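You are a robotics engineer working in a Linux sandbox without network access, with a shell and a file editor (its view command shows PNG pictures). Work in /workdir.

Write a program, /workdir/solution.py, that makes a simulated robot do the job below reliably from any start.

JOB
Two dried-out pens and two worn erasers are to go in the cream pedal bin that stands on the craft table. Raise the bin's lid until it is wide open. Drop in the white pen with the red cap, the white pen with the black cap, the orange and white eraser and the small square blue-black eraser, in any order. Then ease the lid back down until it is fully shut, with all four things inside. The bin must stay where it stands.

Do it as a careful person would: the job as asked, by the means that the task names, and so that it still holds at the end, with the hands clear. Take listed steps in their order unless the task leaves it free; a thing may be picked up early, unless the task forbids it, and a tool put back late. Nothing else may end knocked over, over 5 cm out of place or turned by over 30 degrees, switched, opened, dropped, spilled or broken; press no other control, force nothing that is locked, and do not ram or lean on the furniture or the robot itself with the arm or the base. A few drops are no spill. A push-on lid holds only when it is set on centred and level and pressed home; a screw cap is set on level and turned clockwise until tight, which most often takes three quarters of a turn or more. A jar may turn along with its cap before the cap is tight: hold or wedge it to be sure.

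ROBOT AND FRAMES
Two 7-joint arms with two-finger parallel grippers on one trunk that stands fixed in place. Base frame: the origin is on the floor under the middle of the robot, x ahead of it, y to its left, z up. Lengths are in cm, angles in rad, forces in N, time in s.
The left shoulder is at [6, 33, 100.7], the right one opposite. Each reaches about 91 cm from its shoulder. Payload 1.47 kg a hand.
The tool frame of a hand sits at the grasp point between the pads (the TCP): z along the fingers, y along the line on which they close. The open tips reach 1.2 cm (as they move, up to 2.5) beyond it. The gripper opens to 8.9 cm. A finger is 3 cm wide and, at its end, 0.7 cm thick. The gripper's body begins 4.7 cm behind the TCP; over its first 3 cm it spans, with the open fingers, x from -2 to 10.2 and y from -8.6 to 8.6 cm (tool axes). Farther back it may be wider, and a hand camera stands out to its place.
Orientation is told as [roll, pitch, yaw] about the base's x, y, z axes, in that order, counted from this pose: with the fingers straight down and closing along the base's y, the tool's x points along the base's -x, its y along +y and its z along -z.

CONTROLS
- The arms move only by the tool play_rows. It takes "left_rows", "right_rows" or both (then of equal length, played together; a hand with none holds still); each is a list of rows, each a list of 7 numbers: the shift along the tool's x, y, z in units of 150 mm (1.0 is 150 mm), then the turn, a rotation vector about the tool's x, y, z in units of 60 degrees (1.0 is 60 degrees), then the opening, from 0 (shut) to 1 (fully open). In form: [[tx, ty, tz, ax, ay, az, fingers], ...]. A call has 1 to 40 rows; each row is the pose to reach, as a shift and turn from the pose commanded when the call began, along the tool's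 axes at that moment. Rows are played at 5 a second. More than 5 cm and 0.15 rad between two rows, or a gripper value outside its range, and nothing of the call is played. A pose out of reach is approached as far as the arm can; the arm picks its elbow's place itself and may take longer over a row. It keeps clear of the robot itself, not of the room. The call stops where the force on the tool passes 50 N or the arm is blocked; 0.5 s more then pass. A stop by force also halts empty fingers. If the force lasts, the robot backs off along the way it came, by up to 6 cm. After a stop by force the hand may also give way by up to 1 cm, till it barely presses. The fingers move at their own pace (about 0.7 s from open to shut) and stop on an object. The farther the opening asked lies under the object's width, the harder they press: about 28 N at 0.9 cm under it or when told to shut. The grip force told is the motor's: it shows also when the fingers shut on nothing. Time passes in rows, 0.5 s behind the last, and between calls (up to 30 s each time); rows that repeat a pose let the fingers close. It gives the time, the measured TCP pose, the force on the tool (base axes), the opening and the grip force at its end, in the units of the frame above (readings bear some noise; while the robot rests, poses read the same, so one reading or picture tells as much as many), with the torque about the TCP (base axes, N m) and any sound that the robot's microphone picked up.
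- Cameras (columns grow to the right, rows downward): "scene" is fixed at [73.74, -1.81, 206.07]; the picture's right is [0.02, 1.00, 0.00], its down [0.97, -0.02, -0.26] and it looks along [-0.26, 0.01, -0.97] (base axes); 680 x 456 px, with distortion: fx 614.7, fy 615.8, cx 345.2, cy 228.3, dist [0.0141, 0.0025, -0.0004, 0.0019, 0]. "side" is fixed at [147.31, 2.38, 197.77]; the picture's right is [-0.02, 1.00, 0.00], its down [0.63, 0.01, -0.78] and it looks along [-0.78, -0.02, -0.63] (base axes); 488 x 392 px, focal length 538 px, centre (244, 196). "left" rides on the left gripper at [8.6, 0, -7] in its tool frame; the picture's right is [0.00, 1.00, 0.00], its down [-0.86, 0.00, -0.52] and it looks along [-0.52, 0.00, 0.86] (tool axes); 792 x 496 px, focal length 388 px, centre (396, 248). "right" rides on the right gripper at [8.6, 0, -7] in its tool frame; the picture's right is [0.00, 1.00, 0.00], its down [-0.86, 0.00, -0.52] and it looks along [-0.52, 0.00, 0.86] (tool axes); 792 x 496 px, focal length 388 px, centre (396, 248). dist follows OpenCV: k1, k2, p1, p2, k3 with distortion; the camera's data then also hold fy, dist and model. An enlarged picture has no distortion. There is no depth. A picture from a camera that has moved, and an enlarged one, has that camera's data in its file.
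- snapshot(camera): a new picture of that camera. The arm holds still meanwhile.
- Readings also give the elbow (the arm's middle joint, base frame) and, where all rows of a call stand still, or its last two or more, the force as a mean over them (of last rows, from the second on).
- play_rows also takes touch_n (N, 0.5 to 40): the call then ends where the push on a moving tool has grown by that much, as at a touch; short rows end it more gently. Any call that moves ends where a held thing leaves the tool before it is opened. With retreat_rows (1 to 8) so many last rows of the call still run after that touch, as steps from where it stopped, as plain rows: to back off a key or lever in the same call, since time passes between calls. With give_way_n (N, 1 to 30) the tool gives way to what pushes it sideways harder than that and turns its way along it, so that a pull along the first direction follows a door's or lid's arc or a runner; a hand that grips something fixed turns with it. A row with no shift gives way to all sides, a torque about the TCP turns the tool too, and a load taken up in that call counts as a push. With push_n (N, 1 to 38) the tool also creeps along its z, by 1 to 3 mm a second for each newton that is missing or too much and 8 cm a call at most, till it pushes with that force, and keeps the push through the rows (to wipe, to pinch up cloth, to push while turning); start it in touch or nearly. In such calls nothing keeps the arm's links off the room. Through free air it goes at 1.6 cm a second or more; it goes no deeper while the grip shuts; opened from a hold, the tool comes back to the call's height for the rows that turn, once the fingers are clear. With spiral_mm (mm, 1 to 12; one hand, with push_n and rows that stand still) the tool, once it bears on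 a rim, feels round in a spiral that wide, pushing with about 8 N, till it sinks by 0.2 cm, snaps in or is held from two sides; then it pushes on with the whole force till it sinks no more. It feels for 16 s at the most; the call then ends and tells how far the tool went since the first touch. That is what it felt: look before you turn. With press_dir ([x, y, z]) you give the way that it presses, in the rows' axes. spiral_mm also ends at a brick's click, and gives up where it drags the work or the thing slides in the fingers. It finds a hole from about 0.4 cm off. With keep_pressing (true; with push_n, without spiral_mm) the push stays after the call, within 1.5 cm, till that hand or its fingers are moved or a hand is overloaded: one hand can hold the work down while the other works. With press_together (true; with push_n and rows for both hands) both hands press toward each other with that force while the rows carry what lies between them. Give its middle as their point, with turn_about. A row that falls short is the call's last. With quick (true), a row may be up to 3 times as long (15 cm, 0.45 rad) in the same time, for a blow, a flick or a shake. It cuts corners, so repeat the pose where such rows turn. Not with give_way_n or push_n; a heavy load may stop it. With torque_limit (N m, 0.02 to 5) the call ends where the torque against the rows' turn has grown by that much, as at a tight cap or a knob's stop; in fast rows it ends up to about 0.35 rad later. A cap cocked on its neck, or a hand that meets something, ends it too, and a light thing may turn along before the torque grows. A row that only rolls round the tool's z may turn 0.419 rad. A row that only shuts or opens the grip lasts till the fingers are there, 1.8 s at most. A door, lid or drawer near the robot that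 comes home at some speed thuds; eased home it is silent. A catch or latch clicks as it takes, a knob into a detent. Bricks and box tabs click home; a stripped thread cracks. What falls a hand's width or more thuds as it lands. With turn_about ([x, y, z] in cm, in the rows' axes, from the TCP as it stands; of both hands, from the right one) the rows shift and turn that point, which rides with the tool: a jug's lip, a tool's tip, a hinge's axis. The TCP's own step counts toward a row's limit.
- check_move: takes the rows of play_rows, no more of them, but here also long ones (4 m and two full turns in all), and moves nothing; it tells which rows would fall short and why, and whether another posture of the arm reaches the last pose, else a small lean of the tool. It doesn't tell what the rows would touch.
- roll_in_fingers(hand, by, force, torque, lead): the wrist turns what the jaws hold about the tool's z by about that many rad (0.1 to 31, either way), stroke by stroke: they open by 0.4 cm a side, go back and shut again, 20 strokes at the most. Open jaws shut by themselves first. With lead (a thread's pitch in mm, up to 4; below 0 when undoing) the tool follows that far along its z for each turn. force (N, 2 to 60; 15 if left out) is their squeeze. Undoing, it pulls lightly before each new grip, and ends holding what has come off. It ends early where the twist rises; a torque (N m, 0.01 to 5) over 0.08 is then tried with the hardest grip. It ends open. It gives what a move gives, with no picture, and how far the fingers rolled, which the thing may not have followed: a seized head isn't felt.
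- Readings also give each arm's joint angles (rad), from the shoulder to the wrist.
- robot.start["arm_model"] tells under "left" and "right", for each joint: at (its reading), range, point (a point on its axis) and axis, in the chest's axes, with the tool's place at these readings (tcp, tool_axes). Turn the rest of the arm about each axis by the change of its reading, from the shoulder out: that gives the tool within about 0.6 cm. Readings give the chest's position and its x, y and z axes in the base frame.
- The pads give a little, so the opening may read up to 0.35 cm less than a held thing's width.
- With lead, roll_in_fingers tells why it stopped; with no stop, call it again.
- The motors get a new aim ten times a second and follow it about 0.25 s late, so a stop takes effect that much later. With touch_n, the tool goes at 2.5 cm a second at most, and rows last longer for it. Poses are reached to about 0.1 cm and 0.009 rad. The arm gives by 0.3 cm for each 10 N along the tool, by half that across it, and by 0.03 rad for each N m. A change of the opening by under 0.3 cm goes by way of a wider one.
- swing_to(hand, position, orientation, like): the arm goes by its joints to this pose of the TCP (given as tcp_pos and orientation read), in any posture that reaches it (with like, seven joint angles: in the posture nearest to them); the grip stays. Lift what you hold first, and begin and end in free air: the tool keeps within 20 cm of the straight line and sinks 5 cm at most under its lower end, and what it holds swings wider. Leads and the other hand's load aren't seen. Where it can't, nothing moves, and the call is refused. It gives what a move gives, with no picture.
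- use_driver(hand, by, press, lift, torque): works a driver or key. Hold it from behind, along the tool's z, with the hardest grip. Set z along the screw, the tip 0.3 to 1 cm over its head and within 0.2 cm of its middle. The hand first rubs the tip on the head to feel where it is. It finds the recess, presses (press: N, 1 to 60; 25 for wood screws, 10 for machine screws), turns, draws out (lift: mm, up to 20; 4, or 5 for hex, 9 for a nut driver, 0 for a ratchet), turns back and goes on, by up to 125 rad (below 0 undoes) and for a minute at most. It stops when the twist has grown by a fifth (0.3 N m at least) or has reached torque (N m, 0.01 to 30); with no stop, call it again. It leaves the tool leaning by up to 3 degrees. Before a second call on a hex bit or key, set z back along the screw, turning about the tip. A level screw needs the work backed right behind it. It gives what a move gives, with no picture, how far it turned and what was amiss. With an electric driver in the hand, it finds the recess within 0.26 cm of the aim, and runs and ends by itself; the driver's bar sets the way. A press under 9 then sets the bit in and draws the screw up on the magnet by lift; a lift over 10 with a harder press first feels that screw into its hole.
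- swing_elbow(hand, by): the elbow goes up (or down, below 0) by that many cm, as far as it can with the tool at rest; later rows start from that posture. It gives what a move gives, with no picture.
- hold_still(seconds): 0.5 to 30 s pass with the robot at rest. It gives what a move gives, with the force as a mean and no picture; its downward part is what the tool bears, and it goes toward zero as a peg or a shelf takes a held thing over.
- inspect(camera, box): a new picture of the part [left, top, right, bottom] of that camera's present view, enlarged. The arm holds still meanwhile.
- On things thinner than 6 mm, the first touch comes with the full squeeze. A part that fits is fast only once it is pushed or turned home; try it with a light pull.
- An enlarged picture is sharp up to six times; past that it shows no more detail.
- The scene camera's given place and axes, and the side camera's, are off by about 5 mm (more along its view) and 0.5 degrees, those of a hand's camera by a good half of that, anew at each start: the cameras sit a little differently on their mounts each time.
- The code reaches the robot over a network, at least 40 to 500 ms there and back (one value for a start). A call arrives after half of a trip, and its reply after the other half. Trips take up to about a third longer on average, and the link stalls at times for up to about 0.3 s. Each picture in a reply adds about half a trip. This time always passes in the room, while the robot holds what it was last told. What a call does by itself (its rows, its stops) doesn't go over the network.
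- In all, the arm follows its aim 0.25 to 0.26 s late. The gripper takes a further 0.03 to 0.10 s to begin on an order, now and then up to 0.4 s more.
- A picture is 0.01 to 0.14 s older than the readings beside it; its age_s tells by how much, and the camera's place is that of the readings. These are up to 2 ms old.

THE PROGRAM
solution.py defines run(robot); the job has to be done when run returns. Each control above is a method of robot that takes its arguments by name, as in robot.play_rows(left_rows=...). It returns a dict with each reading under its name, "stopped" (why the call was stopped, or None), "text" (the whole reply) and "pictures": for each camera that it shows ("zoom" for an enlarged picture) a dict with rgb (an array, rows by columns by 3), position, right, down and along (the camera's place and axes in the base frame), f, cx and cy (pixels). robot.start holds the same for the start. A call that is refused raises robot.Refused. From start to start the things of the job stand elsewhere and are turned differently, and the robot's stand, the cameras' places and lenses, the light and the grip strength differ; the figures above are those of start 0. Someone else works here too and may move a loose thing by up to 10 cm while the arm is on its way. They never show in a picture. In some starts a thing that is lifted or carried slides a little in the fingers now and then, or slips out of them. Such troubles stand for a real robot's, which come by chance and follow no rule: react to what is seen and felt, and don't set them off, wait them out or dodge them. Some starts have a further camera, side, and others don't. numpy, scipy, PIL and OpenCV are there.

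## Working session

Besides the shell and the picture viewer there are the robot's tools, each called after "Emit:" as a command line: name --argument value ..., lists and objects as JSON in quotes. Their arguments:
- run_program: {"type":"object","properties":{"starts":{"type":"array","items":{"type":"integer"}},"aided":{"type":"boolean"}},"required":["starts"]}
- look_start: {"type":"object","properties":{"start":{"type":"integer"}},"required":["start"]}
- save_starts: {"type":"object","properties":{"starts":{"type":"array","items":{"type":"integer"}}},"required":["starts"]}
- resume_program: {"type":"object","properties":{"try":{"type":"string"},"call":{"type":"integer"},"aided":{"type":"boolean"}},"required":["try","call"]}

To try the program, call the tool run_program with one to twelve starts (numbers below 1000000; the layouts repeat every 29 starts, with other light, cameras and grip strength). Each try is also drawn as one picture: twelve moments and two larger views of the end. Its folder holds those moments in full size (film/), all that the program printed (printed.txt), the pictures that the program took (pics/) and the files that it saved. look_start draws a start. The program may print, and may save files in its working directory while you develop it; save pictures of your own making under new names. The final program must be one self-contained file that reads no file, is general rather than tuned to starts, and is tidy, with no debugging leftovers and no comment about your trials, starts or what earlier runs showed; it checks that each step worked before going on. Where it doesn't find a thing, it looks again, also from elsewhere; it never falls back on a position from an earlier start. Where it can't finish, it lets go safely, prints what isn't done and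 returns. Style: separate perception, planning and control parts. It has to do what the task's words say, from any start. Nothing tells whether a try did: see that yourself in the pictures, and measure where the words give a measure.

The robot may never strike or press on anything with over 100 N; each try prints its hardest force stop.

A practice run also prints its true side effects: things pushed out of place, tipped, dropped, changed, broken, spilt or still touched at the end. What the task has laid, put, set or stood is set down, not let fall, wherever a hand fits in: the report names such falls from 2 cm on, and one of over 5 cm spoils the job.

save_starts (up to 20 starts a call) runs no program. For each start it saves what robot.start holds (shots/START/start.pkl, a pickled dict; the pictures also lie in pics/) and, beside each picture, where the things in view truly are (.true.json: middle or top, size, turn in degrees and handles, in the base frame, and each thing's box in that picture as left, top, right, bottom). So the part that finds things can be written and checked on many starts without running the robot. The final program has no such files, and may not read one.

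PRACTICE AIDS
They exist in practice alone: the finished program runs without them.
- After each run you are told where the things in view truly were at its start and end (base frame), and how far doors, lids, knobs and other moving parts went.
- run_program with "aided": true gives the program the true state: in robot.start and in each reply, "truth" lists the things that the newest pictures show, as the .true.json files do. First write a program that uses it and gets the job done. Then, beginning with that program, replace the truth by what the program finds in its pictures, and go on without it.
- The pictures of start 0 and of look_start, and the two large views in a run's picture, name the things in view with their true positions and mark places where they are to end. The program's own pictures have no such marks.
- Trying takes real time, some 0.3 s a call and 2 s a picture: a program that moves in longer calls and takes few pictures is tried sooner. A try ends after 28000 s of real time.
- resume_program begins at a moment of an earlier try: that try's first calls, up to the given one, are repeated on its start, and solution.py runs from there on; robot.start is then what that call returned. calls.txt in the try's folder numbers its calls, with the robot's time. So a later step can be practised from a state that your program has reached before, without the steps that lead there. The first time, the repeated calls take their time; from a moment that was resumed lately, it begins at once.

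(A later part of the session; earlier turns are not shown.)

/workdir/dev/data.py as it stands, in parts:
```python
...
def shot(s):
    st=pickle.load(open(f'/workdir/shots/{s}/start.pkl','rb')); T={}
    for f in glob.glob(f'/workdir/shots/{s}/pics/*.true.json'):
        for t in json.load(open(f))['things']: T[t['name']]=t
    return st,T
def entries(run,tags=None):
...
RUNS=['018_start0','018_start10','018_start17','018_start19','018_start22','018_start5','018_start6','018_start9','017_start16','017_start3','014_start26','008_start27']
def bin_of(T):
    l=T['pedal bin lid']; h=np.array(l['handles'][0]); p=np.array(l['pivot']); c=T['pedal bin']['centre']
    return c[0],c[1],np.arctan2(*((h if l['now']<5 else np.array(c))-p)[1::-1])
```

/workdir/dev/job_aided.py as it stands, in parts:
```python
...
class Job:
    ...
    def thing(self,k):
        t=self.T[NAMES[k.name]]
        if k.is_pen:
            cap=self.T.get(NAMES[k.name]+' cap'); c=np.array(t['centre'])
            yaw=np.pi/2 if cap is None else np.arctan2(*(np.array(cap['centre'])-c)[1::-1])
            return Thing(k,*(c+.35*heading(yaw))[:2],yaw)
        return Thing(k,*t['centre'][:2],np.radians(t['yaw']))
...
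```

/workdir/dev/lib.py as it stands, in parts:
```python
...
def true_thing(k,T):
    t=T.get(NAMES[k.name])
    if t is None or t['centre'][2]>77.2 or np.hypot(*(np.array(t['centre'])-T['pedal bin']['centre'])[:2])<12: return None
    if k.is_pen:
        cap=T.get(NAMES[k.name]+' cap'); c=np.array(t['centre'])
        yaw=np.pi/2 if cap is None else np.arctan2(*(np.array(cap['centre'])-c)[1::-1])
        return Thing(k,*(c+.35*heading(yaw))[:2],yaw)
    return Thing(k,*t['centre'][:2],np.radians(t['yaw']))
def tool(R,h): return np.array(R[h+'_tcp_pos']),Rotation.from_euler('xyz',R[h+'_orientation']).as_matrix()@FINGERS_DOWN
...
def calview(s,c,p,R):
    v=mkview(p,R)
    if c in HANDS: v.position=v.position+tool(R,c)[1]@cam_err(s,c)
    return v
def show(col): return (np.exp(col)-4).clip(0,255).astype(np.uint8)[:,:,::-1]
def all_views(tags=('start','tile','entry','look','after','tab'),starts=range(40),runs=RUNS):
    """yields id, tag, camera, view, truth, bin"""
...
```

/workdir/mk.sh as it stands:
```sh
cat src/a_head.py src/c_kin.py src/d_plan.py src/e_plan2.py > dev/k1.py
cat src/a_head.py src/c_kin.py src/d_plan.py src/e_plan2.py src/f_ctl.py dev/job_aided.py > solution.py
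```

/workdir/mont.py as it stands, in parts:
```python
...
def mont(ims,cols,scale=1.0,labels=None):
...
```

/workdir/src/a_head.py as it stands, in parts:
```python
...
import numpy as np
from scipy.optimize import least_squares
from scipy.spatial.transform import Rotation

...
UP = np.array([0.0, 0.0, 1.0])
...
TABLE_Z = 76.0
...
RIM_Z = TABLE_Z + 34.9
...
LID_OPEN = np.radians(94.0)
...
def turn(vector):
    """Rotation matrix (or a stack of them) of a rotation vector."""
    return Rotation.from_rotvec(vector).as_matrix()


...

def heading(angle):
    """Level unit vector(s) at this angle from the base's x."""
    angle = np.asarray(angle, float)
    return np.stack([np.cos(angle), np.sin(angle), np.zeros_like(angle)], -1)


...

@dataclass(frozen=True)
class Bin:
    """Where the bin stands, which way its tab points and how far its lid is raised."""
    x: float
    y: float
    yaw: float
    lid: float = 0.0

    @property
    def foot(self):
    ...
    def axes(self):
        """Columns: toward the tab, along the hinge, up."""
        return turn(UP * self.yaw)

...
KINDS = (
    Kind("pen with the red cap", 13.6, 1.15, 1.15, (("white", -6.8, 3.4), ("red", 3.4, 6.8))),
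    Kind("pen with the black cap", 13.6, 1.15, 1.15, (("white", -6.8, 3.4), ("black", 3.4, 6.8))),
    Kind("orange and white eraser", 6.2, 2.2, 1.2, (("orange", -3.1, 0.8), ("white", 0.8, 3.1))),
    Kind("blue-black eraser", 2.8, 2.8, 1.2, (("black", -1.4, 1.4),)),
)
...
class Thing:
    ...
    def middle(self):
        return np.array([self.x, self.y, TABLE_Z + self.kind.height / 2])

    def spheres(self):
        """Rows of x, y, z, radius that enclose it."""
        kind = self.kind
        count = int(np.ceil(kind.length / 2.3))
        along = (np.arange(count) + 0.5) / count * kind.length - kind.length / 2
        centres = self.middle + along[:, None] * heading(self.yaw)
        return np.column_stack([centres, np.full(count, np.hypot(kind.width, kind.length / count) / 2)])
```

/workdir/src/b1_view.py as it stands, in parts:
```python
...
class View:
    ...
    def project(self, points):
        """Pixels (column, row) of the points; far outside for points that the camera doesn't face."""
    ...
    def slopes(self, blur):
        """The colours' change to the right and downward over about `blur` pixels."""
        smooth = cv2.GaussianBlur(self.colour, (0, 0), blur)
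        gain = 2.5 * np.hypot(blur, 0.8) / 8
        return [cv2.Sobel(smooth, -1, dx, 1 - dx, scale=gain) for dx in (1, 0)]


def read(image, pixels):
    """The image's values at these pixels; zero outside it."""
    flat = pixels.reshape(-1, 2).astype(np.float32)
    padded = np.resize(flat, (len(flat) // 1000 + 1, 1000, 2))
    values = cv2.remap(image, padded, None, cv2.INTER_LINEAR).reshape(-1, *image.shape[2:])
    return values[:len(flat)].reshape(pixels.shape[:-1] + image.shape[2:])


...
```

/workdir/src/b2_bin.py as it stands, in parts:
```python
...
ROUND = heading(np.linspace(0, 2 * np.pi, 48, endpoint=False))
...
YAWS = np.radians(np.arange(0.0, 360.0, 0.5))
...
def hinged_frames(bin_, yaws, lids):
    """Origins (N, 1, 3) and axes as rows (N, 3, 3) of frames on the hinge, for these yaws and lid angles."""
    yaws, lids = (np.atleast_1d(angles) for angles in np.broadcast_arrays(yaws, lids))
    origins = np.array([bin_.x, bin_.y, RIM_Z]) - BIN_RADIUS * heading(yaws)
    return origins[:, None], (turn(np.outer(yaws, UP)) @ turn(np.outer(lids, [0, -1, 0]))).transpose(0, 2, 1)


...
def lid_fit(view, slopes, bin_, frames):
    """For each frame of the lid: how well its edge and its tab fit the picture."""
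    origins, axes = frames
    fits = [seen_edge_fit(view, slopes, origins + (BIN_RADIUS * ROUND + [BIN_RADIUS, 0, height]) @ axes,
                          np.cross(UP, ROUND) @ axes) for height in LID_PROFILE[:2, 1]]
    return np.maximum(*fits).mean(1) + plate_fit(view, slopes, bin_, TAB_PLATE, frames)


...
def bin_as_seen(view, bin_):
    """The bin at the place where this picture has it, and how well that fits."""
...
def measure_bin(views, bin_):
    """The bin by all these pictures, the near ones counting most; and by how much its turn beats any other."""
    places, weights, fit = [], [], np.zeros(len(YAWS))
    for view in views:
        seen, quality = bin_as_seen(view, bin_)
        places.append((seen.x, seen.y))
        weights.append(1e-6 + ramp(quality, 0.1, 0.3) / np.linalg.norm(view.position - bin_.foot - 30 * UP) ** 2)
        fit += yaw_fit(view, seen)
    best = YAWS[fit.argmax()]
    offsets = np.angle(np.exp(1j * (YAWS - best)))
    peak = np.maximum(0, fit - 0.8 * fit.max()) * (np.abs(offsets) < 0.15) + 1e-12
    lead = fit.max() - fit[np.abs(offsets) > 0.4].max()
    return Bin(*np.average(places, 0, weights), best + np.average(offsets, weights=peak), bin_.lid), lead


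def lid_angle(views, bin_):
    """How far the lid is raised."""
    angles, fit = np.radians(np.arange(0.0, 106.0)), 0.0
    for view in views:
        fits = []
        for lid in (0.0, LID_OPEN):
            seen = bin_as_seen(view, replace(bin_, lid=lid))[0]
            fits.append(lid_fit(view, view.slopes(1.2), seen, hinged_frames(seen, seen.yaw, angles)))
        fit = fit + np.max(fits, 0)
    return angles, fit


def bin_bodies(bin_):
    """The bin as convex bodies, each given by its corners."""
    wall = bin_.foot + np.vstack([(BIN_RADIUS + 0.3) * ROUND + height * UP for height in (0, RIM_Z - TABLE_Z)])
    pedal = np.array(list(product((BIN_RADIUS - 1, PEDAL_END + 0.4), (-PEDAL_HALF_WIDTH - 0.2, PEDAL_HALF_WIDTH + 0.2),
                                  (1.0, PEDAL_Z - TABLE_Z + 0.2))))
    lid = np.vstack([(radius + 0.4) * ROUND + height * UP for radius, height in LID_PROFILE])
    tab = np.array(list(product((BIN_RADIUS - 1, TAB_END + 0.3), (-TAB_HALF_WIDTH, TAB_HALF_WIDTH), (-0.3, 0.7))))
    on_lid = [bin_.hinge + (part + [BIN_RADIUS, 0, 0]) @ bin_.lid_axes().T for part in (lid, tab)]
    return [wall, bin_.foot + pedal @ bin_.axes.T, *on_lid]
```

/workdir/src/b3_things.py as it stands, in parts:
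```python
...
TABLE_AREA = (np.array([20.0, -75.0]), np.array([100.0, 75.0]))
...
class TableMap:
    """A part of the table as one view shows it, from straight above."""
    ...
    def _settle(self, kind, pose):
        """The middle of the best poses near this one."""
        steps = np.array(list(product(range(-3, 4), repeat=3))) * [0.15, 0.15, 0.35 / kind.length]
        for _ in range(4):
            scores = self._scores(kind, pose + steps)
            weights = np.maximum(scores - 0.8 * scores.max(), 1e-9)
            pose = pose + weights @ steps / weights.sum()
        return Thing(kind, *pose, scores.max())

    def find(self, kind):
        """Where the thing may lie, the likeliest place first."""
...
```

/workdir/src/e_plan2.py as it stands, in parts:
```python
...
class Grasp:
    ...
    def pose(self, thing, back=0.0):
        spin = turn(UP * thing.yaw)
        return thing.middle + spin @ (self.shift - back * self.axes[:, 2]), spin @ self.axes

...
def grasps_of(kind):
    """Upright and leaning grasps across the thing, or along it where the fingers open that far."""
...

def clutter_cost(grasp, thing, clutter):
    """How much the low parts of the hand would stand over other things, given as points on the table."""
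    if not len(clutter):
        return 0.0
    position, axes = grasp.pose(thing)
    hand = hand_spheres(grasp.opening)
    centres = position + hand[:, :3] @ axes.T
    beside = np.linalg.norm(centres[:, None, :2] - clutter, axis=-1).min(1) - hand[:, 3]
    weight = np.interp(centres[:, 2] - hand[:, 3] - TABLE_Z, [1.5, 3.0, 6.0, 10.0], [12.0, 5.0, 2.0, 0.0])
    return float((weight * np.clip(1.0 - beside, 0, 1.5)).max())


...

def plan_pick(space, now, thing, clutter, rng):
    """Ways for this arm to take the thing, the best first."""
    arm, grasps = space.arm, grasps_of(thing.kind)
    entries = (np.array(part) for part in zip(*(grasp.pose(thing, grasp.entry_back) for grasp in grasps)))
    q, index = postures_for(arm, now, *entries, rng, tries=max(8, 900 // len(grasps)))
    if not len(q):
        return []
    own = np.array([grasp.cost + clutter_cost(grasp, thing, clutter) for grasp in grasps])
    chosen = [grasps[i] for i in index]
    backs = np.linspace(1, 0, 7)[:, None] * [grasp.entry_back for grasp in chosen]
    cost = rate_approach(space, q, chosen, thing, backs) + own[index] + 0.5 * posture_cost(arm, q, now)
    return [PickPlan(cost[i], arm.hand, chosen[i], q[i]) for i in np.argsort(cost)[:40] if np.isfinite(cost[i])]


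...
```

View /workdir/start0/pics/000_scene.png

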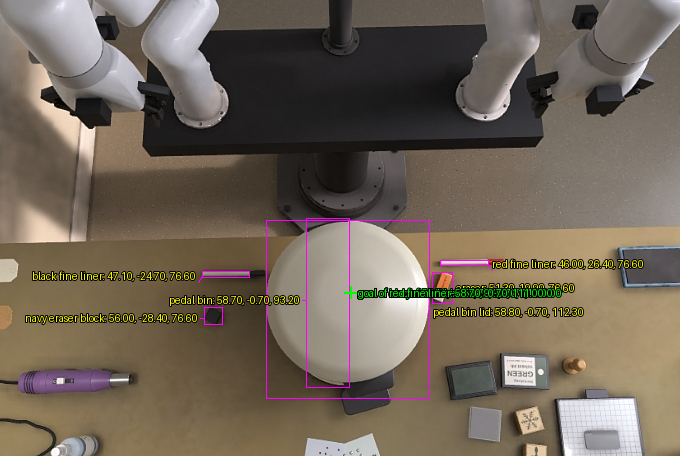

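```bash
cd /workdir && cat mont.py dev/t_t3.py dev/t_t3s.py dev/t_b4.py; python -c "
import sys; sys.path.insert(0,'dev')
from data import *
st,T=shot(0)
print([k for k in st.keys()])
for k,v in T.items(): print(k, {a:b for a,b in v.items() if a not in ('name','box')})
" | cut -c1-330; ls runs; ls runs/018_start0
```

```text
import sys,cv2,numpy as np
def mont(ims,cols,scale=1.0,labels=None):
    h=max(i.shape[0] for i in ims);w=max(i.shape[1] for i in ims)
    rows=(len(ims)+cols-1)//cols
    M=np.zeros((rows*h,cols*w,3),np.uint8)
    for k,i in enumerate(ims):
        i=i.copy()
        if labels: cv2.putText(i,str(labels[k]),(5,20),0,0.7,(0,255,0),2)
        M[k//cols*h:k//cols*h+i.shape[0],k%cols*w:k%cols*w+i.shape[1]]=i
    return cv2.resize(M,None,fx=scale,fy=scale,interpolation=cv2.INTER_AREA) if scale!=1 else M
if __name__=='__main__':
    out,cols,scale=sys.argv[1],int(sys.argv[2]),float(sys.argv[3])
    fs=sys.argv[4:]
    cv2.imwrite(out,mont([cv2.imread(f) for f in fs],cols,scale,[f.replace('shots/','').replace('/pics/',' ').split('/')[-1][:-4] for f in fs]))
from lib import *
import time,pickle
part=int(sys.argv[1]); out=[]; t0=time.time(); n=0
for id,tag,c,v,T,b in all_views(starts=range(part,40,2),runs=RUNS[part::2]):
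    if tag in('entry','look'):
        sight=v.axes[:,2]; o=(v.position+sight*(TABLE_Z-v.position[2])/sight[2])[:2]; area=(np.maximum(o-30,TABLE_AREA[0]),o+30)
    else: area=TABLE_AREA
    M=TableMap(v,b,area); n+=1
    for k in KINDS:
        t=true_thing(k,T); F=M.find(k); vis=0
        if t: vis=M.shows(t)
        hit=[f for f in F if t and np.linalg.norm(f.middle-t.middle)<3]; fal=[f for f in F if f not in hit]
        out.append(dict(id=id,tag=tag,c=c,k=KINDS.index(k),vis=vis,t=t and (t.x,t.y,t.yaw),hit=hit and (hit[0].x,hit[0].y,hit[0].yaw,hit[0].score),fal=fal and (fal[0].x,fal[0].y,fal[0].yaw,fal[0].score),n=n,scale=t and v.scale(t.middle)))
pickle.dump(out,open(f'/tmp/t3_{part}.pkl','wb')); print(n,(time.time()-t0)/n)
import pickle,numpy as np,collections
O=sum((pickle.load(open(f'/tmp/t3_{p}.pkl','rb')) for p in(0,1)),[])
wrap=lambda a,p:(a+p/2)%p-p/2
grp=lambda o:'near' if o['tag'] in('entry','look') else 'hand' if o['c'] in('left','right') else o['c']
for k in range(4):
  for g in('near','hand','scene','zoom','side'):
    S=[o for o in O if o['k']==k and grp(o)==g]; V=[o for o in S if o['vis']>.95]; H=[o for o in V if o['hit']]
    sc=[o['hit'][3] if o['hit'] else 0 for o in V]; fa=[o['fal'][3] if o['fal'] else 0 for o in S]
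    e=[np.hypot(o['hit'][0]-o['t'][0],o['hit'][1]-o['t'][1]) for o in H]; a=[abs(np.degrees(wrap(o['hit'][2]-o['t'][2],np.pi/2 if k==3 else 2*np.pi))) for o in H]
    P=lambda x,q,f='%.2f':' '.join(f%z for z in np.percentile(x,q))
    print(k,g.ljust(5),'%3d'%len(V),'true',P(sc,[0,3,10,50]),'| false',P(fa,[50,90,97,100]),'| err',P(e,[50,90,100]),'| yaw',P(a,[50,90,100],'%.0f'))
from lib import *
for r in RUNS:
    s=int(r.split('start')[1]); st,T=shot(s); V=[calview(s,c,p,st) for c,p in st['pictures'].items()]; x,y,yaw=bin_of(T)
    b=spot_bin(V,0.); b,lead=measure_bin(V,b); o='%s %5.2f %5.2f %4.1f %.2f'%(r[4:],b.x-x,b.y-y,np.degrees(wrap(b.yaw-yaw)),lead)
    V+=[calview(s,e[1],e[2],e[4]) for e in entries(r,['tab'])]; b,lead=measure_bin(V,b); o+=' -> %5.2f %5.2f %4.1f %.2f'%(b.x-x,b.y-y,np.degrees(wrap(b.yaw-yaw)),lead)
    for e in entries(r,['after','fork']):
        if e[1]=='side': continue
        now=e[3]['pedal bin lid']['now']; A,f=lid_angle([calview(s,e[1],e[2],e[4])],b); k=f.argmax()
        o+=' | %s%d:%d %.2f/%.2f'%(e[0][0],now,np.degrees(A[k]),f.max(),f[np.abs(A-np.radians(now))>.15].max())
    print(o)
['stopped', 'text', 't', 'left_tcp_pos', 'left_orientation', 'left_contact_force', 'left_torque', 'left_gripper_width', 'left_grasp_force', 'left_joint angles', 'left_elbow', 'right_tcp_pos', 'right_orientation', 'right_contact_force', 'right_torque', 'right_gripper_width', 'right_grasp_force', 'right_joint angles', 'right_elbow
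pedal bin lid {'centre': [58.8, -0.7, 112.3], 'handles': [[72.0, 2.5, 111.1]], 'moves': 'turns', 'axis': [0.23, -0.97, 0.0], 'pivot': [46.5, -3.6, 110.9], 'now': -0.0, 'shut_open': [0.0, 94.0]}
eraser {'centre': [51.3, 19.9, 76.6], 'size': [6.2, 2.2, 1.2], 'yaw': -24.0, 'tilt': 0, 'foot_top_z': [76.0, 77.2]}
pedal bin {'centre': [58.7, -0.7, 93.2], 'size': [25.0, 25.0, 34.5], 'yaw': 103.0, 'tilt': 0, 'foot_top_z': [76.0, 110.5]}
navy eraser block {'centre': [56.0, -28.4, 76.6], 'size': [2.8, 2.8, 1.2], 'yaw': 63.0, 'tilt': 0, 'foot_top_z': [76.0, 77.2]}
black fine liner {'centre': [47.1, -24.7, 76.6], 'size': [1.1, 1.1, 12.7], 'yaw': 0.0, 'tilt': 90, 'foot_top_z': [75.9, 77.3]}
red fine liner {'centre': [46.0, 26.4, 76.6], 'size': [1.1, 1.1, 12.7], 'yaw': 0.0, 'tilt': 90, 'foot_top_z': [75.8, 77.4]}
003_start4
004_start26
005_start4
006_start27
007_start26
008_start27
009_start16
009_start17
009_start26
009_start3
010_start17
011_start17
012_start17
013_start17
014_start16
014_start17
014_start26
014_start3
015_start26
016_start26
017_start16
017_start17
017_start3
018_start0
018_start10
018_start17
018_start19
018_start22
018_start5
018_start6
018_start9
calls.txt
data.pkl
film
film.png
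pics
printed.txt
solution.py
```

```bash
cd /workdir && python - <<'EOF'
import re
def sub(path, old, new, count=1):
    s=open(path).read(); assert s.count(old)>=1, (path, old); open(path,'w').write(s.replace(old,new,count))
sub('src/a_head.py',"from scipy.optimize import least_squares\n","")
sub('src/a_head.py','''def heading(angle):''','''def wrapped(angle, period=2 * np.pi):
    return (angle + period / 2) % period - period / 2


def heading(angle):''')
sub('src/a_head.py','''@dataclass(frozen=True)
class Thing:
    """A thing as it was seen lying on the table."""
    kind: Kind
    x: float
    y: float
    yaw: float
    score: float = 1.0
''','''@dataclass(frozen=True, eq=False)
class Thing:
    """A thing as it was seen lying on the table."""
    kind: Kind
    x: float
    y: float
    yaw: float
    score: float
    clutter: np.ndarray   # rows of x, y on other things round it
''')
sub('src/a_head.py','''    def spheres(self):
        """Rows of x, y, z, radius that enclose it."""''','''    def distance(self, other):
        return np.hypot(self.x - other.x, self.y - other.y)

    def covers(self, other):
        """Whether the two take up some of the same place."""
        mine, theirs = self.spheres(), other.spheres()
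        return np.linalg.norm(mine[:, None, :2] - theirs[:, :2], axis=-1).min() < 1.3

    def spheres(self):
        """Rows of x, y, z, radius that enclose it."""''')
s=open('src/b2_bin.py').read()
a=s.index('def lid_angle'); b=s.index('def bin_bodies')
s=s[:a]+'''def lid_angle(view, bin_):
    """How far the lid is raised, by a picture from above: the bin's mouth is dark unless the lid is on it."""
    def light(points):
        pixels = view.project(points)
        return np.median(read(view.colour, pixels)[read(view.open, pixels) > 0.5])

    mouth = bin_.foot + (RIM_Z - TABLE_Z) * UP + np.linspace(1.0, 9.0, 5)[:, None, None] * ROUND
    if light(mouth) > light(bin_.foot + 25.0 * ROUND) - 0.7:
        return 0.0
    seen, angles = bin_as_seen(view, replace(bin_, lid=LID_OPEN))[0], np.radians(np.arange(50.0, 106.0))
    return angles[lid_fit(view, view.slopes(1.2), seen, hinged_frames(seen, seen.yaw, angles)).argmax()]


'''+s[b:]
s=s.replace("offsets = np.angle(np.exp(1j * (YAWS - best)))","offsets = wrapped(YAWS - best)")
open('src/b2_bin.py','w').write(s)
sub('src/b3_things.py','''        return Thing(kind, *pose, scores.max())
''','''        return Thing(kind, *pose, scores.max(), self._clutter(kind, pose))

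    def _clutter(self, kind, pose):
        """Points on the outlines of other things near this pose."""
        outlines = cv2.blur(np.linalg.norm(self.edges, axis=-1), (3, 3)) * (1 - cv2.erode(self.bare, np.ones((3, 3))))
        points = self.places[::2, ::2][outlines[::2, ::2] > 0.6]
        local = (points - pose[:2]) @ turn(UP * pose[2])[:2, :2]
        apart = (np.abs(local) - [kind.length / 2, kind.width / 2]).max(1)
        return points[(apart > 1.5) & (apart < 14.0)]
''')
sub('src/e_plan2.py','''def clutter_cost(grasp, thing, clutter):
    """How much the low parts of the hand would stand over other things, given as points on the table."""
    if not len(clutter):
        return 0.0
''','''def clutter_cost(grasp, thing):
    """How much the low parts of the hand would stand over other things."""
''')
sub('src/e_plan2.py',"centres[:, None, :2] - clutter, axis=-1).min(1)","centres[:, None, :2] - thing.clutter, axis=-1).min(1, initial=np.inf)")
sub('src/e_plan2.py',"def plan_pick(space, now, thing, clutter, rng):","def plan_pick(space, now, thing, rng):")
sub('src/e_plan2.py',"clutter_cost(grasp, thing, clutter) for","clutter_cost(grasp, thing) for")
sub('dev/lib.py',"Thing(k,*(c+.35*heading(yaw))[:2],yaw)","Thing(k,*(c+.35*heading(yaw))[:2],yaw,1.,np.zeros((0,2)))")
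sub('dev/lib.py',"np.radians(t['yaw']))","np.radians(t['yaw']),1.,np.zeros((0,2)))")
EOF
cat > dev/t_l1.py <<'EOF'
from lib import *
for r in RUNS:
    s=int(r.split('start')[1]); st,T=shot(s); b=Bin(*bin_of(T)); o=r[4:]
    for e in entries(r,['after','parked','lost']):
        if e[1]!='scene': continue
        v=calview(s,e[1],e[2],e[4]); now=e[3]['pedal bin lid']['now']
        def light(points):
            pixels = v.project(points); return np.median(read(v.colour, pixels)[read(v.open, pixels) > 0.5])
        mouth = b.foot + (RIM_Z - TABLE_Z) * UP + np.linspace(1.0, 9.0, 5)[:, None, None] * ROUND
        sb,f=bin_as_seen(v,replace(b,lid=np.radians(now).round(2)))
        o+=' | %d:%d d=%.2f (%.2f %.2f f%.2f)'%(now,np.degrees(lid_angle(v,b)),light(mouth)-light(b.foot+25*ROUND),sb.x-b.x,sb.y-b.y,f)
    print(o)
EOF
cat > dev/t_cl.py <<'EOF'
from lib import *
ims=[];L=[];C=[]
for id,tag,c,v,T,b in all_views(tags=('entry','look'),runs=RUNS):
    sight=v.axes[:,2]; o=(v.position+sight*(TABLE_Z-v.position[2])/sight[2])[:2]; area=(np.maximum(o-30,TABLE_AREA[0]),o+30)
    M=TableMap(v,b,area)
    ts=[t for t in (true_thing(k,T) for k in KINDS) if t]
    if not ts: continue
    t=min(ts,key=lambda t:np.linalg.norm(t.middle[:2]-o)); F=M.find(t.kind)
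    if not F: continue
    f=F[0]; G=grasps_of(t.kind); cs=np.array([clutter_cost(g,f) for g in G]); own=np.array([g.cost for g in G])
    C.append((cs[own<.01].min(),cs[own<.01].max()))
    if cs[own<.01].max()>3 and len(ims)<12:
        im=show(v.colour).copy()
        for p in v.project(np.c_[f.clutter,np.full(len(f.clutter),TABLE_Z+.6)]).astype(int): cv2.circle(im,tuple(map(int,p)),2,(0,255,0),-1)
        ims.append(im); L.append('%s %s %.1f %.1f'%(id[4:],tag,*C[-1]))
print(np.percentile(C,[50,75,90,100],axis=0).round(1),len(C))
if ims: cv2.imwrite('/workdir/view/cl.png',mont(ims,3,.6,L))
EOF
cd dev; python t_l1.py & python t_cl.py; wait
```

```text
start0 | 0:0 d=0.66 (1.25 -0.44 f0.60) | 94:94 d=-2.15 (0.80 -0.50 f0.54)
start10 | 0:0 d=0.49 (0.19 1.00 f0.60) | 94:95 d=-2.21 (0.25 0.55 f0.55) | 0:0 d=0.49 (0.19 1.00 f0.60)
start17 | 0:0 d=0.54 (-0.63 -0.57 f0.56) | 94:90 d=-1.95 (0.00 -1.13 f0.47) | 0:0 d=0.54 (-0.63 -0.57 f0.56)
start19 | 0:0 d=0.56 (0.00 -0.31 f0.37) | 94:93 d=-2.29 (-0.06 -0.25 f0.55) | 94:94 d=-2.08 (0.00 -0.13 f0.57) | 94:94 d=-2.09 (0.00 -0.13 f0.57) | 0:0 d=0.56 (0.00 -0.25 f0.38)
start22 | 0:0 d=0.56 (-0.37 -0.37 f0.61) | 94:94 d=-2.36 (-0.38 -0.70 f0.48) | 0:0 d=0.54 (-0.37 -0.37 f0.60)
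start5 | 0:0 d=0.57 (-1.07 -0.06 f0.26) | 94:94 d=-2.27 (-0.87 -0.13 f0.52) | 0:0 d=0.57 (-1.07 -0.06 f0.26)
start6 | 0:0 d=0.75 (0.44 -0.56 f0.48) | 94:95 d=-2.26 (0.50 -0.38 f0.68) | 0:0 d=0.74 (0.44 -0.56 f0.49)
start9 | 0:0 d=0.30 (-0.69 -0.38 f0.47) | 94:94 d=-2.30 (-0.69 -0.50 f0.67) | 0:0 d=0.30 (-0.69 -0.38 f0.47)
start16 | 0:0 d=0.51 (0.25 -0.50 f0.48) | 94:94 d=-2.04 (0.70 -0.51 f0.53) | 0:0 d=0.53 (0.25 -0.50 f0.48)
start3 | 0:0 d=0.62 (-0.31 0.87 f0.66) | 94:95 d=-2.20 (-0.31 1.06 f0.54) | 94:95 d=-2.18 (-0.31 1.06 f0.54) | 0:0 d=0.61 (-0.31 0.87 f0.66)
start26 | 0:0 d=0.57 (-0.50 0.69 f0.69) | 94:93 d=-2.24 (-0.63 0.87 f0.59) | 0:0 d=0.56 (-0.50 0.69 f0.69)
start27 | 94:94 d=-2.29 (-0.06 -0.06 f0.81) | 0:0 d=0.43 (0.00 -0.06 f0.54)
[[ 0.   0.3]
 [ 1.5  2.2]
 [ 2.9  3.1]
 [18.  18. ]] 95
```

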